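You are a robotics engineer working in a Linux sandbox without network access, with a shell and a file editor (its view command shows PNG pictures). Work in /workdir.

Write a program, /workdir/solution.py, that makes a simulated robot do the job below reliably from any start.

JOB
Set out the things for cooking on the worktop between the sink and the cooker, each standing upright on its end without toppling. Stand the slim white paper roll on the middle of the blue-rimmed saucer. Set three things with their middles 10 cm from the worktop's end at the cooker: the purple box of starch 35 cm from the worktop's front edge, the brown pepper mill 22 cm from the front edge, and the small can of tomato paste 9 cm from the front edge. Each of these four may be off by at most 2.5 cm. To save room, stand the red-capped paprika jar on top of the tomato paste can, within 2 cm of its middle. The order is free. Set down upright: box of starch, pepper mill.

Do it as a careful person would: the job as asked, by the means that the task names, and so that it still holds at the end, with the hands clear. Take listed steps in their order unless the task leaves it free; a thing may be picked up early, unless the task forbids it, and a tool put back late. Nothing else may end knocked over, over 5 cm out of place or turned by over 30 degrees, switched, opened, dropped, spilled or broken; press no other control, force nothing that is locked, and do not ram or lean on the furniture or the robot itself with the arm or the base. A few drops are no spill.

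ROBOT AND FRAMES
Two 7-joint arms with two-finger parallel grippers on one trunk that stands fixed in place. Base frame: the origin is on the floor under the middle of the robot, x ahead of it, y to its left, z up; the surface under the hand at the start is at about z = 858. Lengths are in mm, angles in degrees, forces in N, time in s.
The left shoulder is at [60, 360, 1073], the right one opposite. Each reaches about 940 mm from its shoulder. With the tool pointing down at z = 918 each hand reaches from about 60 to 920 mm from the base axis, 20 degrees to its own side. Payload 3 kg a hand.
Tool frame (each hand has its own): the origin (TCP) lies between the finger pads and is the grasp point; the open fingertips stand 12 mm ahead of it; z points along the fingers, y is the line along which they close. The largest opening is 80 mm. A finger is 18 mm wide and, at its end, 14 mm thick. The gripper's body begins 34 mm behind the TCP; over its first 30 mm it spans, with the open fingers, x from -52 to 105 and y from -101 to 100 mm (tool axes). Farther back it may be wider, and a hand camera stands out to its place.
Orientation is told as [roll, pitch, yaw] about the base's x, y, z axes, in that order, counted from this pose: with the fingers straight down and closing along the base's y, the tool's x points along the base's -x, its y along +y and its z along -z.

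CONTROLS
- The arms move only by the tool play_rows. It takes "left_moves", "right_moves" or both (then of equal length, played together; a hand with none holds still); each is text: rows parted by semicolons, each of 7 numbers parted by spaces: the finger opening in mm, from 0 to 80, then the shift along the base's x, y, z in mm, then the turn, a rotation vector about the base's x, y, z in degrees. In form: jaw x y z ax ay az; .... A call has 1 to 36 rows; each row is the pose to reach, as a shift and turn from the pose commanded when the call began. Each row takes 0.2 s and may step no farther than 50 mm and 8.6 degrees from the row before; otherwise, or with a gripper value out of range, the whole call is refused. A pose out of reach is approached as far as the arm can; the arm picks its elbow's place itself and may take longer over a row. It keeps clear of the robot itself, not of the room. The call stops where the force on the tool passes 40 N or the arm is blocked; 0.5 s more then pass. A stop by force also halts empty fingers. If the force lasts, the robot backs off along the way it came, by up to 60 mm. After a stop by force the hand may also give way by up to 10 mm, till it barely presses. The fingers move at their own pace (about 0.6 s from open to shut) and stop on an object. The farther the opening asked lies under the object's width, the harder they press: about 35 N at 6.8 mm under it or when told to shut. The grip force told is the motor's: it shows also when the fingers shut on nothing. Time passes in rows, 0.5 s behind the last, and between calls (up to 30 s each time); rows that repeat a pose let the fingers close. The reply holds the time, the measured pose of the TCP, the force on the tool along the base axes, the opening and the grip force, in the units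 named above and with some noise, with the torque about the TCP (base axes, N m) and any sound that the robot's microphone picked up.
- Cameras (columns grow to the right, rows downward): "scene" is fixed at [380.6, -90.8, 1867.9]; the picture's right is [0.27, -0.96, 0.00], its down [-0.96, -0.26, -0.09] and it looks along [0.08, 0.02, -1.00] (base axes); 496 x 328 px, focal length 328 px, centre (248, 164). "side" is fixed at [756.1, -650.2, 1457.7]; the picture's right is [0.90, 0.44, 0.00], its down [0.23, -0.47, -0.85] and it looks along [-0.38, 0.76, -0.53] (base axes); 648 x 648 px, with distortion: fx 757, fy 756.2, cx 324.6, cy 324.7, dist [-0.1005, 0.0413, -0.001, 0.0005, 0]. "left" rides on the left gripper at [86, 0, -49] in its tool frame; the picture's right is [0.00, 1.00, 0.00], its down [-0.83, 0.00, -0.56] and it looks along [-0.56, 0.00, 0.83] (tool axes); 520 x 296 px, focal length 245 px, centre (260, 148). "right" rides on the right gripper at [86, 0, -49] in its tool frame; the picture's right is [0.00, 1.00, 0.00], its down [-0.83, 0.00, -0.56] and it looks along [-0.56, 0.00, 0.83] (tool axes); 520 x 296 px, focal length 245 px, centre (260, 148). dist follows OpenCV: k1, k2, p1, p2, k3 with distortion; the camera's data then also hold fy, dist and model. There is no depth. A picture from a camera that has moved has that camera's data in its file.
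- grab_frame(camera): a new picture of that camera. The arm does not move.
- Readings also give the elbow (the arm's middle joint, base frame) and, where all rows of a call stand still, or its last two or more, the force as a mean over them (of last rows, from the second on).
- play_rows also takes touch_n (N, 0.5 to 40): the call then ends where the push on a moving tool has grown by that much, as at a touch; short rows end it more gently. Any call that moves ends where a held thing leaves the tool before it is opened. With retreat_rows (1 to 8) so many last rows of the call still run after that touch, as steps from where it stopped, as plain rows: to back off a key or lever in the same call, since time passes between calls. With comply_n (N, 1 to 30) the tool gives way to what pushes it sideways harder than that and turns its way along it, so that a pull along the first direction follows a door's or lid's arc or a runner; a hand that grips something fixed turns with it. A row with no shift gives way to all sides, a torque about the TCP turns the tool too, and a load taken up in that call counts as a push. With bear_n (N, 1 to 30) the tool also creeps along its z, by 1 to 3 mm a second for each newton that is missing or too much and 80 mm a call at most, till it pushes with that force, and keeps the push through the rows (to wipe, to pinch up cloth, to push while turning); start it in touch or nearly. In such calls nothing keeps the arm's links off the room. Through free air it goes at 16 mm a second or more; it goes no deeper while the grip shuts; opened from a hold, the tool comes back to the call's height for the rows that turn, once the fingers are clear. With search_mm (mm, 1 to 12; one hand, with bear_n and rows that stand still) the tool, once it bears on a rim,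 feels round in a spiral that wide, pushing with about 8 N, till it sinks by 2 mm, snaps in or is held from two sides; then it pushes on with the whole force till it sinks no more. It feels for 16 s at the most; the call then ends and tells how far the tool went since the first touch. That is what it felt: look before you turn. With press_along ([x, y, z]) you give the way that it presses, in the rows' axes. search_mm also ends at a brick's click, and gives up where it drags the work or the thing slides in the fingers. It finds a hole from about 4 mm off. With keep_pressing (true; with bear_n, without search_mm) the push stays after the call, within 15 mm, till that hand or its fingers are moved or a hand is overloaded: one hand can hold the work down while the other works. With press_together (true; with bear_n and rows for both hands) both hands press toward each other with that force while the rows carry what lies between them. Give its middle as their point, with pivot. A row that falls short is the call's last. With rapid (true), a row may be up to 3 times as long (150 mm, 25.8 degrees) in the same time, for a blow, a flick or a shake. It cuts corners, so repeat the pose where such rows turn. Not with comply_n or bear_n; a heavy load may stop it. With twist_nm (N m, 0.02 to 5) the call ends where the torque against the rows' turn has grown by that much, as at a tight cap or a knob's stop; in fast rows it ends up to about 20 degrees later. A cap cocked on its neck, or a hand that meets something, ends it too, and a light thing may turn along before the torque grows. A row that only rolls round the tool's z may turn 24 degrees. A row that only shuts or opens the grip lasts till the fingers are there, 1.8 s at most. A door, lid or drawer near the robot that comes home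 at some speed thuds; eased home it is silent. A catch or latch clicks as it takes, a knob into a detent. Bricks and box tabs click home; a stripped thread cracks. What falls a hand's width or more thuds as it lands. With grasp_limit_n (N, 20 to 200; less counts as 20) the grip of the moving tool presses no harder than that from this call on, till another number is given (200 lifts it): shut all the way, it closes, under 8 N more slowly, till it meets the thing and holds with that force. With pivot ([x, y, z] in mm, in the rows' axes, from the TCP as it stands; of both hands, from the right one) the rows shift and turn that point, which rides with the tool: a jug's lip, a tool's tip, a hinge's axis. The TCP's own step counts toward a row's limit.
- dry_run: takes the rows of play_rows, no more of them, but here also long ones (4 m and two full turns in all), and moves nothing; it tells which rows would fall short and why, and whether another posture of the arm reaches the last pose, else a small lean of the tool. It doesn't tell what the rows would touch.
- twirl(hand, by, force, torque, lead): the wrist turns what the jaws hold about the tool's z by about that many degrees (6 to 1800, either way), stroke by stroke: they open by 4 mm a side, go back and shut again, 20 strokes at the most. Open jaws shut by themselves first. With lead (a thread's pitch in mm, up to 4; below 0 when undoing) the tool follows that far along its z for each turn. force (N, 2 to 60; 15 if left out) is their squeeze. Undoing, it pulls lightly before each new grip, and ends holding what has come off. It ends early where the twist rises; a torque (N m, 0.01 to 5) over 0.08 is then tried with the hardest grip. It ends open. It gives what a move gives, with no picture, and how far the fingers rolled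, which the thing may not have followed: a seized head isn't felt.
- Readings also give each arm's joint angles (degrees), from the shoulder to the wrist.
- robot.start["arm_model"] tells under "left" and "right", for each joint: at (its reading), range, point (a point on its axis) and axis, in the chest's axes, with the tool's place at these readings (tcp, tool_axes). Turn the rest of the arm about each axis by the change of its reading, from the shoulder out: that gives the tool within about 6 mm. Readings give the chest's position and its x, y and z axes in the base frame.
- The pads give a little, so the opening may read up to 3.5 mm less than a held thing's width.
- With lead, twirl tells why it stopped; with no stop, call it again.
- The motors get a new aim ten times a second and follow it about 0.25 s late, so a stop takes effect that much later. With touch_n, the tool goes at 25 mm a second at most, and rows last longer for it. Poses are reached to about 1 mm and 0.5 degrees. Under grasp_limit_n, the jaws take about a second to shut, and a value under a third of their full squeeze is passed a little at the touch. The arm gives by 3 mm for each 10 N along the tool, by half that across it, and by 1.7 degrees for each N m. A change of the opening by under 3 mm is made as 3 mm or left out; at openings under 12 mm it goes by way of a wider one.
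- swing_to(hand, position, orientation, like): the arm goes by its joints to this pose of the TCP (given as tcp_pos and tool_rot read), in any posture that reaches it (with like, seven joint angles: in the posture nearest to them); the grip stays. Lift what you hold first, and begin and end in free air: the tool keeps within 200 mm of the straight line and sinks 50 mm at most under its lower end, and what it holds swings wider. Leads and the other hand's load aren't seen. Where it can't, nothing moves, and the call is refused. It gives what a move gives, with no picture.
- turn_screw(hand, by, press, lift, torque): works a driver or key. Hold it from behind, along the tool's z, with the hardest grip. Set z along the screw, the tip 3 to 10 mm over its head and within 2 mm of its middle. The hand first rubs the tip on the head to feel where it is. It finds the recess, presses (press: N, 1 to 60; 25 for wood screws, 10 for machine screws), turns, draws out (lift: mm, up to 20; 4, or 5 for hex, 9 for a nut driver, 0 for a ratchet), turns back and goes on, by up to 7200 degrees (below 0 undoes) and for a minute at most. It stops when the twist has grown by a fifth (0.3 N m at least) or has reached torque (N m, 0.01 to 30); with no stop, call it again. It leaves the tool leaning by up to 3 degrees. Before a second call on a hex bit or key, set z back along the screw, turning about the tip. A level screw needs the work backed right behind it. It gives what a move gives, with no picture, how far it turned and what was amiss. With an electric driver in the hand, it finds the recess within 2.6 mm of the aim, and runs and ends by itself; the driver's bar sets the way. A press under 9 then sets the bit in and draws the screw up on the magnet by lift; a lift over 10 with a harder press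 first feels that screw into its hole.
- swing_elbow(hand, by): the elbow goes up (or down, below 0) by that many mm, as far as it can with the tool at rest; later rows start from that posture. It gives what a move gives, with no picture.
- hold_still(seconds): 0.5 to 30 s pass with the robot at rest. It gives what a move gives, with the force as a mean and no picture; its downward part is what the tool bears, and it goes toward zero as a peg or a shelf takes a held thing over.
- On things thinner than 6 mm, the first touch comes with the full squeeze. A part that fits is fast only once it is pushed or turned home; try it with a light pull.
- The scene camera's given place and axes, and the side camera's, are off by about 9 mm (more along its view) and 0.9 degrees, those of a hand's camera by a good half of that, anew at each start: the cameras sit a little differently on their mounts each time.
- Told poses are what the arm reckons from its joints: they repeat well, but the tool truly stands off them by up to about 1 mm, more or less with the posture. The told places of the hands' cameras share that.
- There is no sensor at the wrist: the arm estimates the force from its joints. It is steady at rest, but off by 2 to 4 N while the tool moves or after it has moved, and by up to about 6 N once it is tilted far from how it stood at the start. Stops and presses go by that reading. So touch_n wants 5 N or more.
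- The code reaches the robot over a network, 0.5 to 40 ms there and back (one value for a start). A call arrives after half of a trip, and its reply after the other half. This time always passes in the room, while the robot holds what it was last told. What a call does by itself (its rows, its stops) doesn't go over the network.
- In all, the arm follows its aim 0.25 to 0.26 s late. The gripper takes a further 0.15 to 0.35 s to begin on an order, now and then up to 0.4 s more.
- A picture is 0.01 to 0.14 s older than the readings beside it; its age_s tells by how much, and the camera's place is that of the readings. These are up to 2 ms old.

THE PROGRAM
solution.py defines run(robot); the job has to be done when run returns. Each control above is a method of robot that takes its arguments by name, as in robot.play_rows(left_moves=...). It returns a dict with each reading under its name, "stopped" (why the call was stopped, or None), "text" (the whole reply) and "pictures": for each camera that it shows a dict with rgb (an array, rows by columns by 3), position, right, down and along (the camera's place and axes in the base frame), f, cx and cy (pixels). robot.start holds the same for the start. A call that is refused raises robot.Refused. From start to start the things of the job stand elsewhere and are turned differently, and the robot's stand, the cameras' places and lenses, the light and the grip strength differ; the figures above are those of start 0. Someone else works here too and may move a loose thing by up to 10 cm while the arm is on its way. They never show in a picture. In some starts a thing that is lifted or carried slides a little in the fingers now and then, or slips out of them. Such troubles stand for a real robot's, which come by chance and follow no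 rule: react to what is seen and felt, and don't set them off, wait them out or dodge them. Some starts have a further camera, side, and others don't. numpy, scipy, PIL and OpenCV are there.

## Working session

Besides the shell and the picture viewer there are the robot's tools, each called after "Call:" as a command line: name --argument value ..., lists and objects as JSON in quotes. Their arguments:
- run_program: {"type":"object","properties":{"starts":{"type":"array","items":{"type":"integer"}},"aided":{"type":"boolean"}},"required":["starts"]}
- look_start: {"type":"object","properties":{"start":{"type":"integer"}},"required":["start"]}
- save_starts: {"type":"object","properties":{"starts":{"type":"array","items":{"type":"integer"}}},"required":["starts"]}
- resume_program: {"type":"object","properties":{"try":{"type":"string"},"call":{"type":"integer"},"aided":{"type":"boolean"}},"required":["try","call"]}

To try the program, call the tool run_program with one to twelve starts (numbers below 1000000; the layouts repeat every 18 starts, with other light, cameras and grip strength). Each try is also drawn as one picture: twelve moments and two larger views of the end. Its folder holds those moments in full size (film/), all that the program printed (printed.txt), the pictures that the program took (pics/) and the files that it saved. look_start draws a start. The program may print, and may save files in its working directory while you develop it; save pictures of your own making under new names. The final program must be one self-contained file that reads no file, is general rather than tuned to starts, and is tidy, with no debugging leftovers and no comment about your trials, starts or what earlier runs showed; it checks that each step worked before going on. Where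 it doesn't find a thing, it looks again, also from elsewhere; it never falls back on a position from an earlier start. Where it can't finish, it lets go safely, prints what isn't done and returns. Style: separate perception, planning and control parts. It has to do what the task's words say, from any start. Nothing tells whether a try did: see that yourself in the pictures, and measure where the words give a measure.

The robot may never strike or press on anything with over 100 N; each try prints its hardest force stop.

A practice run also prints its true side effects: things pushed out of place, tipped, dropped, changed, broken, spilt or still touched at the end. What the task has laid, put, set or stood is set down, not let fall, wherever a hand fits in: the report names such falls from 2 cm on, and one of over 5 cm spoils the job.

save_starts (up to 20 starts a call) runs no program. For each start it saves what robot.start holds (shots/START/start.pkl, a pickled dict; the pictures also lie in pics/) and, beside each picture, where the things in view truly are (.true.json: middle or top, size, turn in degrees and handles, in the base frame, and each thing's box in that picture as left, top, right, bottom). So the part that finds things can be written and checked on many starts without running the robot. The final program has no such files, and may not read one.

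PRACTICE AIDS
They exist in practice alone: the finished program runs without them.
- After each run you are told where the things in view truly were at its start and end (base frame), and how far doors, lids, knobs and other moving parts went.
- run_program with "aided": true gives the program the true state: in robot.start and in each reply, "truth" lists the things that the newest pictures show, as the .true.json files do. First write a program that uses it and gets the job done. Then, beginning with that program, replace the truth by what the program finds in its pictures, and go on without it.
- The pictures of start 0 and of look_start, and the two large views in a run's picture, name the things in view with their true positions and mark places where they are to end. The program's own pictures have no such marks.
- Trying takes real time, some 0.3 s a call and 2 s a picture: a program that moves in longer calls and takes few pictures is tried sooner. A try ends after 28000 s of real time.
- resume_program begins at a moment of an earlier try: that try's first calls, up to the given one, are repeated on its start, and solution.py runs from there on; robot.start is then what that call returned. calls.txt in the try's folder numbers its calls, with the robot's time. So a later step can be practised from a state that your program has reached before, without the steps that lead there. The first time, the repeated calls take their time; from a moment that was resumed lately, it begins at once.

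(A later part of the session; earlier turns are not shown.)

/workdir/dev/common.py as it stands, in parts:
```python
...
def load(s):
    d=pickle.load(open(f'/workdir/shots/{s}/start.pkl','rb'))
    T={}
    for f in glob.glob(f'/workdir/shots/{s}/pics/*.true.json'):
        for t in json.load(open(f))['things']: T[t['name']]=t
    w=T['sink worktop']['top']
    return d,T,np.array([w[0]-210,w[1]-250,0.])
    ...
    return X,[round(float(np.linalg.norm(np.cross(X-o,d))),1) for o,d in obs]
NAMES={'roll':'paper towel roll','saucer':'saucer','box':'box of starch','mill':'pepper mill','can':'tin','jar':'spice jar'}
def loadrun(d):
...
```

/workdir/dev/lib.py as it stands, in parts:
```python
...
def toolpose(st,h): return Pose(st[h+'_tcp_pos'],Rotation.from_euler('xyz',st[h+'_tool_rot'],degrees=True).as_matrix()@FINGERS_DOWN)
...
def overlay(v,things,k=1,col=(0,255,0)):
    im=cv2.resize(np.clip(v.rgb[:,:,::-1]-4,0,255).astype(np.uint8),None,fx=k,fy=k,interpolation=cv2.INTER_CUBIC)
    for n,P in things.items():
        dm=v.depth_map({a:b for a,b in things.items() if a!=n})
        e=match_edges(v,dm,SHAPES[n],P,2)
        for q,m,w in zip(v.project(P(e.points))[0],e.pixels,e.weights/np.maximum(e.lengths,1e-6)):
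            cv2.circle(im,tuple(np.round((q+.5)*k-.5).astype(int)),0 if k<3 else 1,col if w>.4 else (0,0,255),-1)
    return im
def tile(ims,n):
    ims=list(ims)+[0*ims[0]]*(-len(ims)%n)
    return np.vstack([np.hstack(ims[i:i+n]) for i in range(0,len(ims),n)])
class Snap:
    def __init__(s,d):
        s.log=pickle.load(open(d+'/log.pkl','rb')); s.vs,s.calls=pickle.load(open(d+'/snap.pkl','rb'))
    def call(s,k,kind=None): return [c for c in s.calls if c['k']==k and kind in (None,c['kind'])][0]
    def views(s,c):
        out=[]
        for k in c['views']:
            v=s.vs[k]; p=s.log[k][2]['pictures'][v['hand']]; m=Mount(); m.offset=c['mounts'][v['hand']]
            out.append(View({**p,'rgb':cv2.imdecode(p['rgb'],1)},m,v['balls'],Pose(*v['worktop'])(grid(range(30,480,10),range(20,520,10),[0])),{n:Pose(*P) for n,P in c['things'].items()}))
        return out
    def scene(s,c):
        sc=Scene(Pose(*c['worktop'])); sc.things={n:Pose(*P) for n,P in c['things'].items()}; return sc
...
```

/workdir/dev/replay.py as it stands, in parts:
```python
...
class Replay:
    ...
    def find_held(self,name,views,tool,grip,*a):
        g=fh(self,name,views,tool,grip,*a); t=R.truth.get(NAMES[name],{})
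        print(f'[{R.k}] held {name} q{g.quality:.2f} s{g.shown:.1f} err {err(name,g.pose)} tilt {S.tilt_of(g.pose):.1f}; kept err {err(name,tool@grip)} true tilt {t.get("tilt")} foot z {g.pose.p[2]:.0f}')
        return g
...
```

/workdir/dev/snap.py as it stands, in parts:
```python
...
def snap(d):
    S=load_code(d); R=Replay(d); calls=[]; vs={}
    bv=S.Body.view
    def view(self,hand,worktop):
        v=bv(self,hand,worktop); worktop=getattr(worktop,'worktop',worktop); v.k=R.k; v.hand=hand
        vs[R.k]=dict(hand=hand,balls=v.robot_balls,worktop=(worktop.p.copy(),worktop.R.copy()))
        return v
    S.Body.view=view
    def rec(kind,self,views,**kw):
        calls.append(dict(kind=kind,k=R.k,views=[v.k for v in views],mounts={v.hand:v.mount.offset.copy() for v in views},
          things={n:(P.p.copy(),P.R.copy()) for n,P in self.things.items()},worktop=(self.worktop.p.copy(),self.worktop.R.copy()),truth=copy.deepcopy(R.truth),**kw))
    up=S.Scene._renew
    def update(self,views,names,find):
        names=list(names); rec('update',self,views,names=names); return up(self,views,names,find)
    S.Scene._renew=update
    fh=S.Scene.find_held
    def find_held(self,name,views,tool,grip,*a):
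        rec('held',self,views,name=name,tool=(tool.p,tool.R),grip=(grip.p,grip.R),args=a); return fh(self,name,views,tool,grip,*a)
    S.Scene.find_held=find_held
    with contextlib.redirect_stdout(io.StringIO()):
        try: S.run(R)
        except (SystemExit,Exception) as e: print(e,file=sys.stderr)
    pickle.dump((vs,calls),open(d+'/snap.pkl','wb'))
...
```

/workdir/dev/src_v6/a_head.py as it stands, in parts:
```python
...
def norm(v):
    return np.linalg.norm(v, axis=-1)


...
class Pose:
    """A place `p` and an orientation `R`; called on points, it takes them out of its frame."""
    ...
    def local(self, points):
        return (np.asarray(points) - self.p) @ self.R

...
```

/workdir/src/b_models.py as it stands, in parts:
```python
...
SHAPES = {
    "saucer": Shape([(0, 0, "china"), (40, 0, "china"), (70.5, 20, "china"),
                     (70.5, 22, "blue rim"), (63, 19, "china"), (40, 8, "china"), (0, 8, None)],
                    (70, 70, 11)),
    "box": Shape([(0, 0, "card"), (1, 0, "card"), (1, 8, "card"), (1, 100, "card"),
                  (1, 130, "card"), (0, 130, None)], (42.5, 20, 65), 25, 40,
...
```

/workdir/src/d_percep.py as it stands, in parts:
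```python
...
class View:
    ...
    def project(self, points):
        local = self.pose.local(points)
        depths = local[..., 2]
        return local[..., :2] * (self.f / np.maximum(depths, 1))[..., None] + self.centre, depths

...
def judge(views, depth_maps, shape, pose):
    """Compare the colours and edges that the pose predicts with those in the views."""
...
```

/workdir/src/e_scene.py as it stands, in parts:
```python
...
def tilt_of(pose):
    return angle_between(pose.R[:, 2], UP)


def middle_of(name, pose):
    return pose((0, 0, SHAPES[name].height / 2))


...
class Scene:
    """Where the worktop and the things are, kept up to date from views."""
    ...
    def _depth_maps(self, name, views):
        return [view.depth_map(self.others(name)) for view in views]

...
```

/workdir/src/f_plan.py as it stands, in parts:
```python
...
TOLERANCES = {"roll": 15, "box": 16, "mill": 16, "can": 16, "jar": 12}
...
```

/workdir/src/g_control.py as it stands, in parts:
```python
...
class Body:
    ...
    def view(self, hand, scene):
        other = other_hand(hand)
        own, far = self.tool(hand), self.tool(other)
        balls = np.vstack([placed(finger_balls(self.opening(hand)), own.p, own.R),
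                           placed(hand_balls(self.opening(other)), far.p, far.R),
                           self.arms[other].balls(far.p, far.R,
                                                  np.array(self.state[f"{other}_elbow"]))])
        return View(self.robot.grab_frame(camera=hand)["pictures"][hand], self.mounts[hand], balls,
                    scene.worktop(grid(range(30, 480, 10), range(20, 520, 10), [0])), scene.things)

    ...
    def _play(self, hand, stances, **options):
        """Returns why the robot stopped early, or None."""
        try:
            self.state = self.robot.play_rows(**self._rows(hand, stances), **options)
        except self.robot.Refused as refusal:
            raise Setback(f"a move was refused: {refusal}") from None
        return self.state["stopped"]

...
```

```bash
cd /workdir/dev; ls ../runs/007_start103; (OMP_NUM_THREADS=1 timeout 500 python replay.py ../runs/007_start103 > o1.txt 2>&1 & OMP_NUM_THREADS=1 timeout 500 python replay.py ../runs/007_start109 > o2.txt 2>&1; wait); cut -c1-210 o1.txt; echo; cut -c1-210 o2.txt | tail -32
```

```text
calls.txt
film
film.png
log.pkl
pics
printed.txt
solution.py
== [30] can left pick [337.1 -98.5 912.8 -30.    0. ] place [ 380.4 -221.2  912.8  -30.    -0. ] final True
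  [48] left ['touch_n'] pos [336.3 -97.9 912.5] F [-0.5 -0.2  0.2] open 80.2 grip 0.0 stopped: None
  [51] left ['grasp_limit_n'] pos [336.3 -97.9 912.4] F [-1.2  0.6  2.4] open 53.2 grip 13.4 stopped: None
  [52] left ['grasp_limit_n'] pos [336.3 -97.9 912.4] F [-0.6  0.4  1. ] open 53.2 grip 23.3 stopped: None
[55] held can q0.74 s1.5 err [-0.6  1.1  1.8] tilt 0.4; kept err [-0.2  0.3  1. ] true tilt 1 foot z 895
[58] held can q0.89 s1.1 err [-0.9  1.1  2. ] tilt 1.2; kept err [-0.5  0.   0.7] true tilt 1 foot z 895
  [60] left ['touch_n'] pos [ 380.3 -220.9  912.5] F [ 0.7 -0.5  0.1] open 53.2 grip 23.7 stopped: stopped in row 17 (left hand): the force on the tool changed by as much as was asked; the commanded pose now li
[62] held can q0.94 s1.0 err [-1.1  0.7  2.4] tilt 1.0; kept err [-0.1 -0.3  0.8] true tilt 0 foot z 870
== [70] roll left pick [ 569.3 -163.3 1057.8  -15.     0. ] place [ 375.6   70.4 1065.8  -15.    -0. ] final True
  [85] left ['touch_n'] pos [ 568.7 -163.  1058.4] F [0.1 0.5 0.8] open 80.2 grip 0.1 stopped: None
  [88] left ['grasp_limit_n'] pos [ 568.7 -163.  1058.8] F [ 0.2 -0.4  1.5] open 52.4 grip 9.2 stopped: None
  [89] left ['grasp_limit_n'] pos [ 568.8 -162.9 1058.9] F [0.6 0.3 1.4] open 47.5 grip 21.6 stopped: None
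  [90] left ['grasp_limit_n'] pos [ 568.8 -162.9 1058.9] F [0.6 0.3 1. ] open 47.5 grip 22.1 stopped: None
[93] held roll q0.94 s1.4 err [-0.3  0.3 -0. ] tilt 0.2; kept err [-0.5  1.1  1. ] true tilt 1 foot z 892
[96] held roll q0.92 s1.4 err [-0.3 -0.2 -0. ] tilt 0.4; kept err [-1.1  1.6  1.3] true tilt 0 foot z 892
[99] held roll q0.80 s1.4 err [ 0.3 -0.3 -0.8] tilt 0.3; kept err [-0.7  1.1  0.7] true tilt 1 foot z 893
[102] held roll q0.79 s1.4 err [ 0.5 -0.3 -3.8] tilt 0.5; kept err [-0.7  1.4  1.3] true tilt 1 foot z 911
[105] held roll q0.73 s1.4 err [-0.3 -0.4  0.5] tilt 0.5; kept err [-0.2 -0.1 -4.1] true tilt 1 foot z 911
  [107] left ['touch_n'] pos [ 374.6   70.8 1065.9] F [-0.5 -0.8  0.9] open 47.5 grip 22.5 stopped: stopped in row 25 (left hand): the force on the tool changed by as much as was asked; the commanded pose now l
[109] held roll q0.68 s1.4 err [ 0.4 -1.2 -2.3] tilt 0.2; kept err [ 0.3 -1.1 -4.3] true tilt 1 foot z 873
== [116] mill right pick [ 570.   113.8 1020.8   75.     0. ] place [ 510.4 -219.4 1020.8   30.    -0. ] final True
  [131] right ['touch_n'] pos [ 568.9  113.6 1020.7] F [-0.6 -0.8  0.5] open 80.2 grip 0.0 stopped: None
  [134] right ['grasp_limit_n'] pos [ 569.   113.4 1020.8] F [-0.6 -1.1  0.5] open 48.6 grip 0.0 stopped: None
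  [135] right ['grasp_limit_n'] pos [ 569.   113.4 1020.7] F [-0.6 -1.2  0.6] open 47.1 grip 23.3 stopped: None
[138] held mill q0.67 s1.7 err [-1.8  0.8  1.8] tilt 0.9; kept err [-0.8  0.5  0.7] true tilt 0 foot z 895
[141] held mill q0.58 s1.5 err [-4.2 -6.3 -0.9] tilt 4.3; kept err [-0.3  0.4  1.4] true tilt 0 foot z 892
[144] held mill q0.58 s1.6 err [-3.5 -4.9 -3.7] tilt 4.1; kept err [-5.2 -6.4 -1.4] true tilt 0 foot z 891
[147] held mill q0.64 s1.2 err [ -1.8   0.6 -17.8] tilt 1.7; kept err [-6.  -5.5 -0.9] true tilt 2 foot z 877
[150] held mill q0.66 s1.4 err [ -1.4   1.5 -18.2] tilt 1.4; kept err [ -1.7   1.3 -17.9] true tilt 2 foot z 893
[153] held mill q0.63 s1.6 err [-2.9 -2.5 -7.4] tilt 1.1; kept err [ -1.    1.  -17.7] true tilt 3 foot z 904
[156] held mill q0.63 s1.6 err [-4.6 -2.5 -3.1] tilt 0.9; kept err [-3.7 -1.7 -7.2] true tilt 3 foot z 898
[159] held mill q0.71 s1.6 err [ -1.1   0.2 -16.6] tilt 0.8; kept err [-3.5 -1.7 -7.6] true tilt 4 foot z 885
  [161] right ['touch_n'] pos [ 514.1 -216.9 1028.5] F [-0.7 -0.1 -2.1] open 47.1 grip 23.8 stopped: None
[163] held mill q0.68 s1.6 err [ -2.    0.4 -15. ] tilt 0.4; kept err [ -1.1   0.6 -16. ] true tilt 3 foot z 860
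[166] held mill q0.70 s1.6 err [ -2.6  -0.5 -12.7] tilt 0.7; kept err [ -1.2   0.5 -16.7] true tilt 3 foot z 888
[169] held mill q0.72 s1.6 err [-1.5  0.6 -8.5] tilt 1.5; kept err [ -0.7   0.6 -16.4] true tilt 3 foot z 902
  [171] right ['touch_n'] pos [ 512.7 -217.2 1021.7] F [-1.2 -2.3  2.9] open 47.1 grip 23.0 stopped: None
[173] held mill q0.64 s1.5 err [ -1.4   0.2 -16.2] tilt 2.1; kept err [-1.6  1.2 -9. ] true tilt 2 foot z 853
[176] held mill q0.73 s1.6 err [ -1.5   1.  -14.2] tilt 1.2; kept err [ -1.4  -0.1 -16.1] true tilt 2 foot z 879
[179] held mill q0.70 s1.6 err [ -1.6   0.2 -15.5] tilt 1.2; kept err [ -1.7  -0.9 -15.5] true tilt 4 foot z 893
  [181] right ['touch_n'] pos [ 515.  -214.9 1027.3] F [-0.6 -1.1 -1.4] open 47.1 grip 23.3 stopped: None
[183] held mill q0.69 s1.6 err [ -1.    0.4 -16.5] tilt 1.4; kept err [ -1.8  -0.4 -16.3] true tilt 4 foot z 859
[186] held mill q0.72 s1.6 err [ -1.4   0.5 -16.7] tilt 1.0; kept err [ -1.5  -0.7 -15.1] true tilt 4 foot z 882
[189] held mill q0.71 s1.6 err [ -2.3   0.4 -15.5] tilt 0.7; kept err [ -2.1  -0.5 -15.5] true tilt 4 foot z 894
  [191] right ['touch_n'] pos [ 515.6 -215.6 1027.5] F [-0.3 -0.9  0.1] open 47.1 grip 23.6 stopped: None
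[193] held mill q0.70 s1.6 err [ -1.5   0.2 -17.9] tilt 0.9; kept err [ -1.6  -0.7 -16.2] true tilt 4 foot z 857
[196] held mill q0.73 s1.6 err [ -1.7   0.1 -16.1] tilt 0.9; kept err [ -1.7  -0.6 -16.2] true tilt 4 foot z 884
[199] held mill q0.69 s1.6 err [ -2.5  -0.5 -12.4] tilt 1.4; kept err [ -1.5  -0.9 -15.4] true tilt 4 foot z 897
  [201] right ['touch_n'] pos [ 515.  -215.6 1027.4] F [-2.  -1.  -1.1] open 47.1 grip 23.6 stopped: None
[203] held mill q0.65 s1.6 err [ -1.8  -1.2 -13.5] tilt 0.5; kept err [ -1.3  -0.8 -16.3] true tilt 4 foot z 862
[206] held mill q0.72 s1.6 err [ -1.9   0.3 -16. ] tilt 0.9; kept err [ -2.2  -0.8 -15.3] true tilt 4 foot z 883
Setback with the pepper mill: no way to stand it down was found.
  [207] right ['touch_n'] pos [ 515.5 -215.6 1027.3] F [-1.4 -1.1 -1.6] open 47.1 grip 23.1 stopped: None
== [214] box right pick [580.2  39.8 973.8  -0.4   0. ] place [ 640.4 -217.6  973.8   45.    -0. ] final True
  [232] right ['touch_n'] pos [580.3  41.3 974. ] F [-0.9 -0.3  0.9] open 80.2 grip 0.1 stopped: None
  [235] right ['grasp_limit_n'] pos [580.3  41.4 974.1] F [-1.6  0.2  0.2] open 50.2 grip 0.0 stopped: None
  [236] right ['grasp_limit_n'] pos [580.4  41.2 974.1] F [-2.   0.2  1. ] open 39.1 grip 23.3 stopped: None
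  [237] right ['grasp_limit_n'] pos [580.4  41.2 974.1] F [-1.7 -0.2  0.8] open 39.1 grip 23.2 stopped: None
[240] held box q0.83 s1.7 err [ 1.1  0.7 -1.5] tilt 0.6; kept err [0.1 0.8 1.1] true tilt 0 foot z 892
[243] held box q0.84 s1.3 err [ 1.8  0.6 -1.5] tilt 0.8; kept err [1.1 0.3 0.9] true tilt 0 foot z 892
[246] held box q0.77 s1.3 err [ 0.9  1.  -2. ] tilt 0.7; kept err [0.4 0.5 0.3] true tilt 0 foot z 891
[249] held box q0.74 s1.4 err [ 1.7  1.9 -2.4] tilt 0.5; kept err [1.2 1.1 0.4] true tilt 0 foot z 892
  [251] right ['touch_n'] pos [ 640.1 -217.4  974.1] F [-1.1 -0.9 -1.2] open 39.1 grip 23.4 stopped: stopped in row 17 (right hand): the force on the tool changed by as much as was asked; the commanded pose now
[253] held box q0.73 s1.3 err [ 1.4  2.1 -1.5] tilt 0.3; kept err [0.4 1.  0.9] true tilt 0 foot z 867
== [261] jar right pick [465.4 -73.1 937.8  45.    0. ] place [ 381.2 -221.7 1007.8   30.    -0. ] final True
  [276] right ['touch_n'] pos [464.2 -73.8 938.2] F [-1.   0.6  1.3] open 79.8 grip 0.1 stopped: None
  [279] right ['grasp_limit_n'] pos [464.2 -73.9 938.2] F [-0.9  0.6  1.5] open 49.8 grip 0.0 stopped: None
  [280] right ['grasp_limit_n'] pos [464.2 -73.8 938.2] F [-0.8  0.7  1.2] open 46.7 grip 22.7 stopped: None
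  [281] right ['grasp_limit_n'] pos [464.2 -73.8 938.2] F [-0.9  1.   1.5] open 46.7 grip 23.2 stopped: None
[284] held jar q0.76 s1.3 err [-1.4  0.2  2.4] tilt 0.6; kept err [-1.1 -0.2  1.1] true tilt 0 foot z 895
[287] held jar q0.83 s0.7 err [-0.7 -0.2  2.5] tilt 0.7; kept err [-0.4 -0.4  0.8] true tilt 0 foot z 896
[290] held jar q0.78 s1.1 err [-1.1  0.3  2.5] tilt 0.2; kept err [-0.5  0.5  0.8] true tilt 0 foot z 895
[293] held jar q0.71 s1.5 err [-0.2  0.5  2.1] tilt 0.8; kept err [-0.4 -0.1  0.6] true tilt 0 foot z 966
[296] held jar q0.78 s1.2 err [-1.6  0.2  2.7] tilt 0.6; kept err [-1.1  0.3  1.4] true tilt 0 foot z 965
  [298] right ['touch_n'] pos [ 379.7 -221.1 1008.2] F [-1.2 -0.6  0.3] open 46.7 grip 22.5 stopped: stopped in row 16 (right hand): the force on the tool changed by as much as was asked; the commanded pose now
[300] held jar q0.75 s1.5 err [-0.5  0.4  1.4] tilt 1.2; kept err [-0.2  0.4  0.3] true tilt 0 foot z 940
All five things stand at their places.

[177] held jar q0.78 s0.8 err [0.8 0.7 6.6] tilt 6.8; kept err [-1.6 -0.1  2.1] true tilt 2 foot z 898
[180] held jar q0.77 s0.9 err [-1.8 -1.3  1. ] tilt 7.4; kept err [0.4 0.2 6.5] true tilt 3 foot z 959
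[183] held jar q0.66 s0.9 err [-4.1 -1.6  1.4] tilt 4.2; kept err [-1.4 -1.   1. ] true tilt 4 foot z 964
[186] held jar q0.58 s1.1 err [-4.8 -1.5  0. ] tilt 2.3; kept err [-5.2 -1.1  2.1] true tilt 8 foot z 962
  [188] right ['touch_n'] pos [ 489.  -169.  1009.3] F [ 0.1  0.5 -0.2] open 46.9 grip 22.8 stopped: stopped in row 15 (right hand): the force on the tool changed by as much as was asked; the commanded pose now
[190] held jar q0.69 s0.9 err [-3.4 -1.5  1.6] tilt 1.3; kept err [-4.2 -1.6  2.3] true tilt 8 foot z 941
[194] 2 jar:e1 mv9 tilt0
== [217] mill left pick [ 670.3  220.7 1022.8  -15.     8. ] place [ 611.8 -169.  1022.8  -30.     8. ] final True
  [229] left ['touch_n'] pos [ 669.3  221.3 1022.6] F [-0.3  0.7  1.1] open 80.0 grip 0.0 stopped: None
  [232] left ['grasp_limit_n'] pos [ 669.3  221.3 1022.8] F [-0.4  0.7  1.1] open 50.3 grip 0.1 stopped: None
  [233] left ['grasp_limit_n'] pos [ 669.3  221.3 1022.7] F [-0.4  0.6  1.3] open 47.5 grip 23.7 stopped: None
[236] held mill q0.73 s1.7 err [-4.4  2.9  1.6] tilt 2.5; kept err [-1.2  1.5  1.2] true tilt 0 foot z 895
[239] held mill q0.67 s1.6 err [-5.6  3.1  5.4] tilt 2.1; kept err [-4.3  2.8  1.4] true tilt 0 foot z 942
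[242] held mill q0.68 s1.7 err [-3.2  0.9  1.7] tilt 3.0; kept err [-3.5  2.4  0.9] true tilt 1 foot z 940
[245] held mill q0.71 s1.7 err [-4.6  2.9  0.2] tilt 1.6; kept err [-4.4  3.1  1.6] true tilt 1 foot z 892
[248] held mill q0.67 s1.6 err [-5.   2.9  4.3] tilt 0.8; kept err [-4.1  2.6  1. ] true tilt 2 foot z 897
[251] held mill q0.67 s1.6 err [-4.3  3.   2.9] tilt 0.3; kept err [-3.7  3.   1.8] true tilt 3 foot z 895
  [253] left ['touch_n'] pos [ 617.3 -173.  1023.5] F [-1.2  0.   0.1] open 47.5 grip 23.8 stopped: stopped in row 17 (left hand): the force on the tool changed by as much as was asked; the commanded pose now l
[255] held mill q0.76 s1.6 err [-3.8  3.5  0.9] tilt 0.3; kept err [-4.   3.7  1.4] true tilt 2 foot z 870
== [262] box right pick [680.2  90.4 973.8  -0.3   0. ] place [ 741.8 -167.2  973.8   45.    -0. ] final True
  [280] right ['touch_n'] pos [682.   90.2 973.8] F [-0.1  0.9  0.1] open 80.0 grip 0.1 stopped: None
  [283] right ['grasp_limit_n'] pos [681.9  89.8 973.9] F [-0.4  0.9  0.5] open 44.2 grip 0.0 stopped: None
  [284] right ['grasp_limit_n'] pos [681.8  89.7 973.7] F [-0.5  0.8  0.5] open 39.3 grip 23.3 stopped: None
  [285] right ['grasp_limit_n'] pos [681.7  89.7 973.7] F [-0.4  1.2  0.5] open 39.3 grip 23.7 stopped: None
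[288] held box q0.81 s1.6 err [ 2.5  0.6 -1.6] tilt 0.5; kept err [1.5 0.2 0.5] true tilt 0 foot z 891
[291] held box q0.85 s1.3 err [ 2.4  0.4 -0.9] tilt 0.7; kept err [1.2 0.  0.8] true tilt 0 foot z 892
[294] held box q0.85 s1.2 err [ 1.4  1.2 -0.4] tilt 0.6; kept err [0.9 0.5 1. ] true tilt 0 foot z 893
[297] held box q0.79 s1.3 err [ 1.8  1.3 -0.7] tilt 0.6; kept err [1.2 0.4 0.7] true tilt 0 foot z 892
[300] held box q0.84 s1.3 err [ 0.9  1.6 -0.4] tilt 0.8; kept err [1.  0.7 0.3] true tilt 0 foot z 893
  [302] right ['touch_n'] pos [ 742.  -166.8  973.8] F [-0.9 -1.3 -0.7] open 39.3 grip 23.6 stopped: stopped in row 17 (right hand): the force on the tool changed by as much as was asked; the commanded pose now
[304] held box q0.78 s1.3 err [ 1.3  2.1 -1.6] tilt 0.6; kept err [0.9 1.1 0.8] true tilt 0 foot z 866
All five things stand at their places.
```

View /workdir/runs/007_start103/film.png

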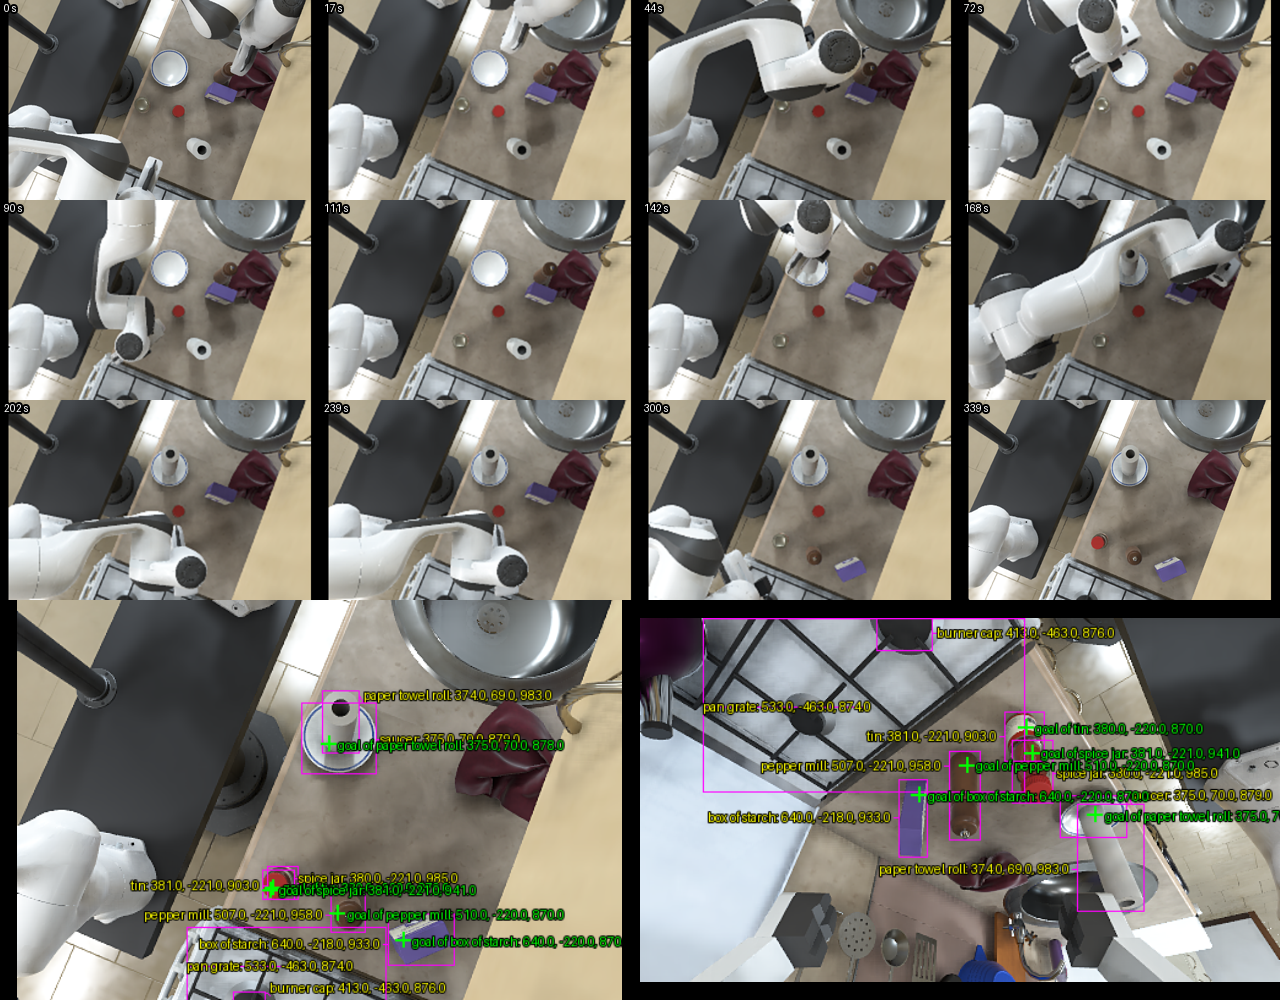

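```bash
cd /workdir/dev; cat > t18.py <<'E'
from lib import *
import sys
np.set_printoptions(precision=0,suppress=True,linewidth=220)
for d in sorted(glob.glob('/workdir/runs/00[567]_*')):
    L=pickle.load(open(d+'/log.pkl','rb')); st=L[0][2]; T={t['name']:t for t in st['truth']}; held=None
    for k,(name,kw,r) in enumerate(L[1:],1):
        if isinstance(r,str): continue
        if 'clock' in r: st=r
        for t in r.get('truth',[]): T[t['name']]=t
        if name=='play_rows':
            h=[x for x in kw if x.endswith('_moves')][0][:-6]; jaw=float(kw[h+'_moves'].split()[0])
            if jaw<1 and 'grasp_limit_n' in kw:
                tp=toolpose(st,h); n=min(TOLERANCES,key=lambda a:norm((np.array(T[NAMES[a]]['centre'])-tp.p)[:2])); held=(h,n,[],k)
            elif jaw>1 and held:
                A=np.array(held[2])
                if len(A) and (np.abs(A[:,:3]-A[0,:3]).max()>2.6 or abs(A[0,0])>3 and A[0,3]<1 and False):
                    print(d[-12:],held[1],held[3],'first',A[0,:3],' then',' '.join(str(a[:3]-A[0,:3]).replace('.','')+'t%d'%a[3] for a in A[1:9]))
                held=None
        if name=='grab_frame' and held and kw['camera']=='right':
            t=T[NAMES[held[1]]]; held[2].append([*toolpose(st,held[0]).local(np.array(t['centre'])),t.get('tilt',0)])
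print(T['spice jar'])
E
OMP_NUM_THREADS=1 python t18.py; (OMP_NUM_THREADS=1 python snap.py ../runs/007_start103 & OMP_NUM_THREADS=1 python snap.py ../runs/007_start109; wait)
```

```text
s/005_start2 can 292 first [  0.   0. 129.]  then [ 39 -30   0]t0 [ 98 -97 -70]t0 [ 109 -106  -69]t0 [ 110 -105  -95]t0
/006_start13 can 52 first [-1. -0. 10.]  then [ 8 -0 26]t0 [ 8  0 26]t0 [ 8  0 27]t0
/006_start15 can 49 first [-5.  0. 34.]  then [ 0 -1  0]t0 [1 0 6]t1 [ 0 -1  6]t1
/006_start16 box 102 first [ 1. -1. 54.]  then [ 2  7 16]t5 [ 2  7 16]t6 [ 2  7 16]t6 [ 2  7 16]t6 [ 3  7 16]t6
/006_start17 jar 88 first [ 2. -0. 24.]  then [ 2 -1 11]t1 [ 2 -1 11]t1 [ 1 -1 11]t1 [ 2 -0 11]t1 [ 2 -1 11]t1
s/006_start2 box 260 first [ 1. -0. 41.]  then [ 8  6 24]t5 [ 7  5 24]t5 [ 7  4 24]t5 [ 7  5 24]t5
s/006_start2 mill 326 first [ 6.  0. 65.]  then [-0  0 -0]t1 [-0  0 -0]t1 [ 0  1 -1]t1 [-4  2 -0]t2 [-3  2  0]t2 [-4  2 -0]t3
007_start106 jar 278 first [-1.  0. 21.]  then [ 1 -0  2]t0 [0 0 5]t4 [ 0 -0  5]t4 [-0  0  5]t4
{'name': 'spice jar', 'centre': [383.0, -170.0, 985.0], 'size': [48.0, 48.0, 95.0], 'yaw': -53.0, 'tilt': 0, 'foot_top_z': [938.0, 1033.0]}
```

```bash
cd /workdir/dev; cat > t19.py <<'E'
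from lib import *
import sys
np.set_printoptions(precision=1,suppress=True,linewidth=200)
ims=[]
for run,k in [a.split(':') for a in sys.argv[1:]]:
    S=Snap('../runs/'+run);c=S.call(int(k),'held');vs=S.views(c);sc=S.scene(c);n=c['name']
    tool=Pose(*c['tool']); first=[x for x in S.calls if x['kind']=='held' and x['name']==n and x['k']<=int(k)]
    g0=Pose(*first[0]['grip']); P=tool@g0
    g=sc.find_held(n,vs,tool,g0,*c['args']); T=c['truth'][NAMES[n]]['centre']
    maps=sc._depth_maps(n,vs)
    for lab,Q in (('mech',P),('best',g.pose)):
        per=[judge([v],[m],SHAPES[n],Q) for v,m in zip(vs,maps)]
        print(run,k,lab,middle_of(n,Q)-T,'tilt %.1f'%tilt_of(Q),['%.2f/%.2f'%(p.quality,p.shown) for p in per])
    for v in vs:
        px=v.project(middle_of(n,P))[0]; x0=int(np.clip(px[0]-65,0,390)); y0=int(np.clip(px[1]-74,0,148))
        cr=lambda im:im[y0*3:y0*3+444,x0*3:x0*3+390]
        ims+=[cr(overlay(v,{},3)),cr(overlay(v,{n:P},3)),cr(overlay(v,{n:g.pose},3))]
cv2.imwrite('m1.png',cv2.resize(tile(ims,6),None,fx=.75,fy=.75,interpolation=cv2.INTER_AREA))
E
OMP_NUM_THREADS=1 python t19.py 007_start103:141 007_start103:147 007_start109:177
```

```text
007_start103 141 mech [-0.3  0.4  1.4] tilt 0.1 ['0.90/1.00', '0.51/0.67']
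007_start103 141 best [-4.2 -6.1 -1.1] tilt 4.2 ['0.56/1.00', '0.61/0.52']
007_start103 147 mech [-0.5  0.1  1.1] tilt 1.9 ['0.81/0.68', '0.61/0.70']
007_start103 147 best [-1.1  0.2  1.5] tilt 2.6 ['0.81/0.68', '0.64/0.72']
007_start109 177 mech [0.7 0.4 1.1] tilt 1.3 ['0.87/0.36', '0.72/0.41']
007_start109 177 best [2.7 1.3 4.9] tilt 10.4 ['0.77/0.36', '0.84/0.45']
```

View /workdir/dev/m1.png

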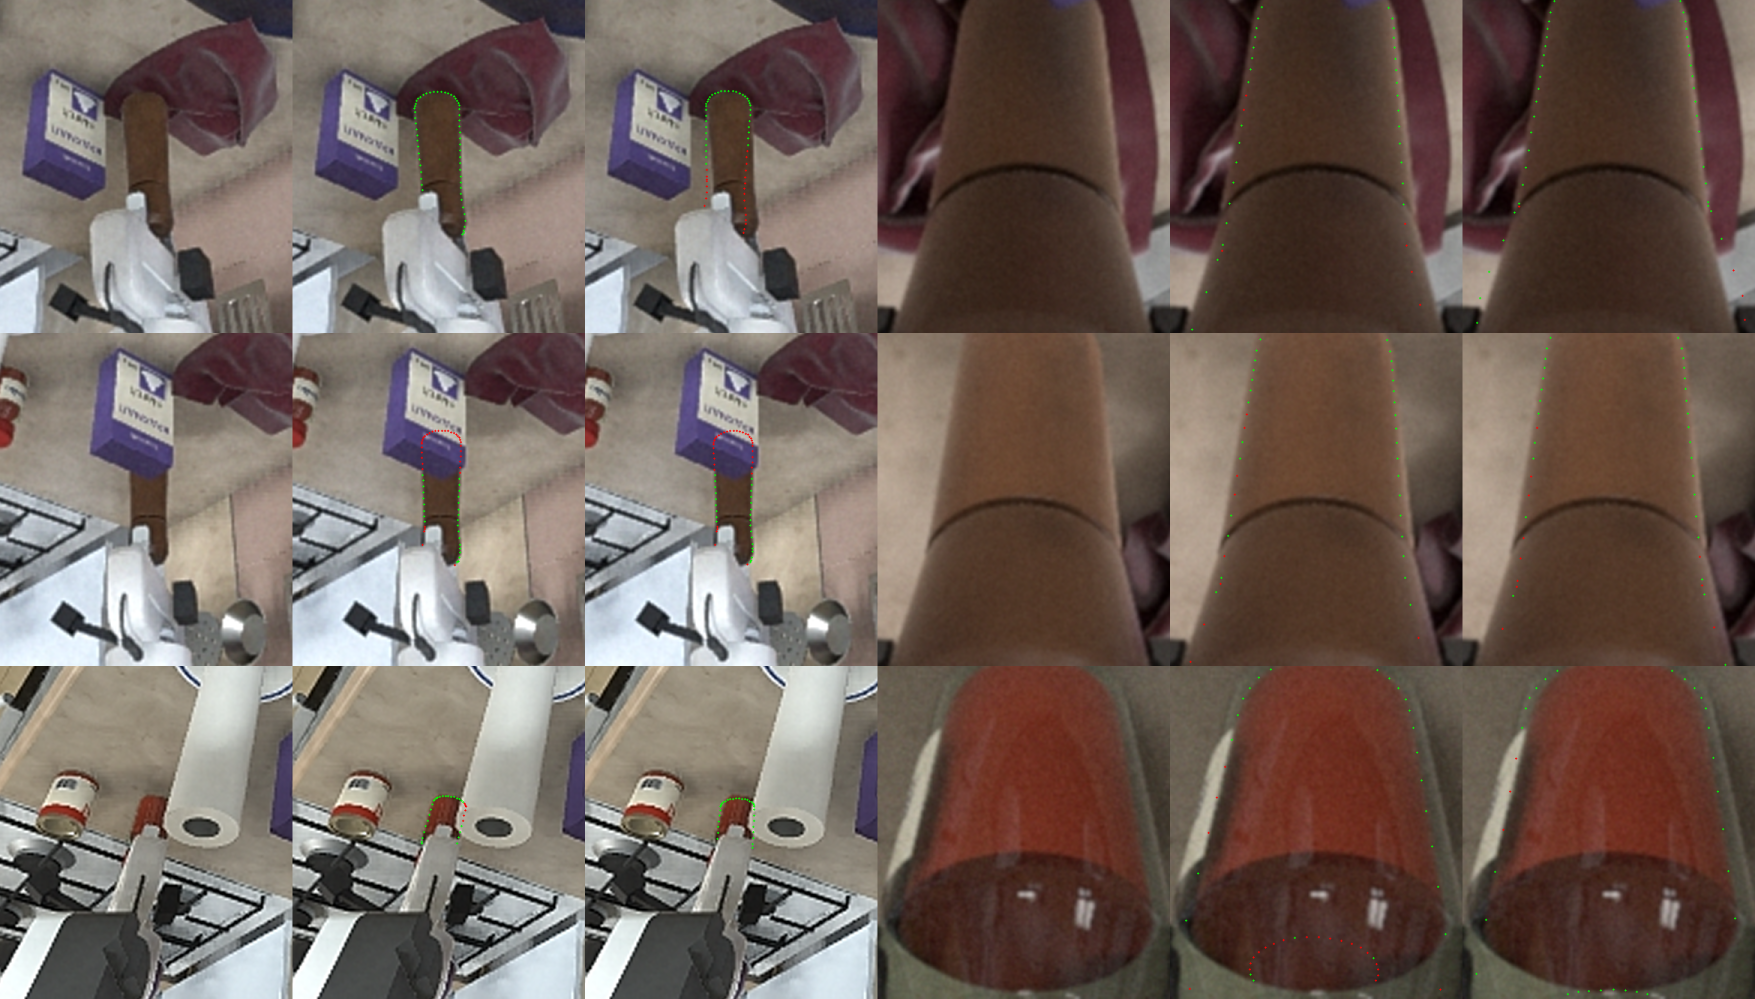

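```bash
cd /workdir/dev; python - <<'E'
s=open('snap.py').read()
s=s.replace('''    up=S.Scene._renew
    def update(self,views,names,find):
        names=list(names); rec('update',self,views,names=names); return up(self,views,names,find)
    S.Scene._renew=update''','''    key='_renew' if hasattr(S.Scene,'_renew') else 'update'; up=getattr(S.Scene,key)
    def update(self,views,names,*a):
        names=list(names); rec('update',self,views,names=names); return up(self,views,names,*a)
    setattr(S.Scene,key,update)''')
open('snap.py','w').write(s)
E
ls -d ../runs/00[67]_* | while read d; do [ -f $d/snap.pkl ] || echo $d; done > todo.txt; wc -l todo.txt; time (cat todo.txt | OMP_NUM_THREADS=1 xargs -P2 -n1 python snap.py)
```

```text
20 todo.txt
real	9m12.559s
user	18m0.328s
sys	0m14.629s
```

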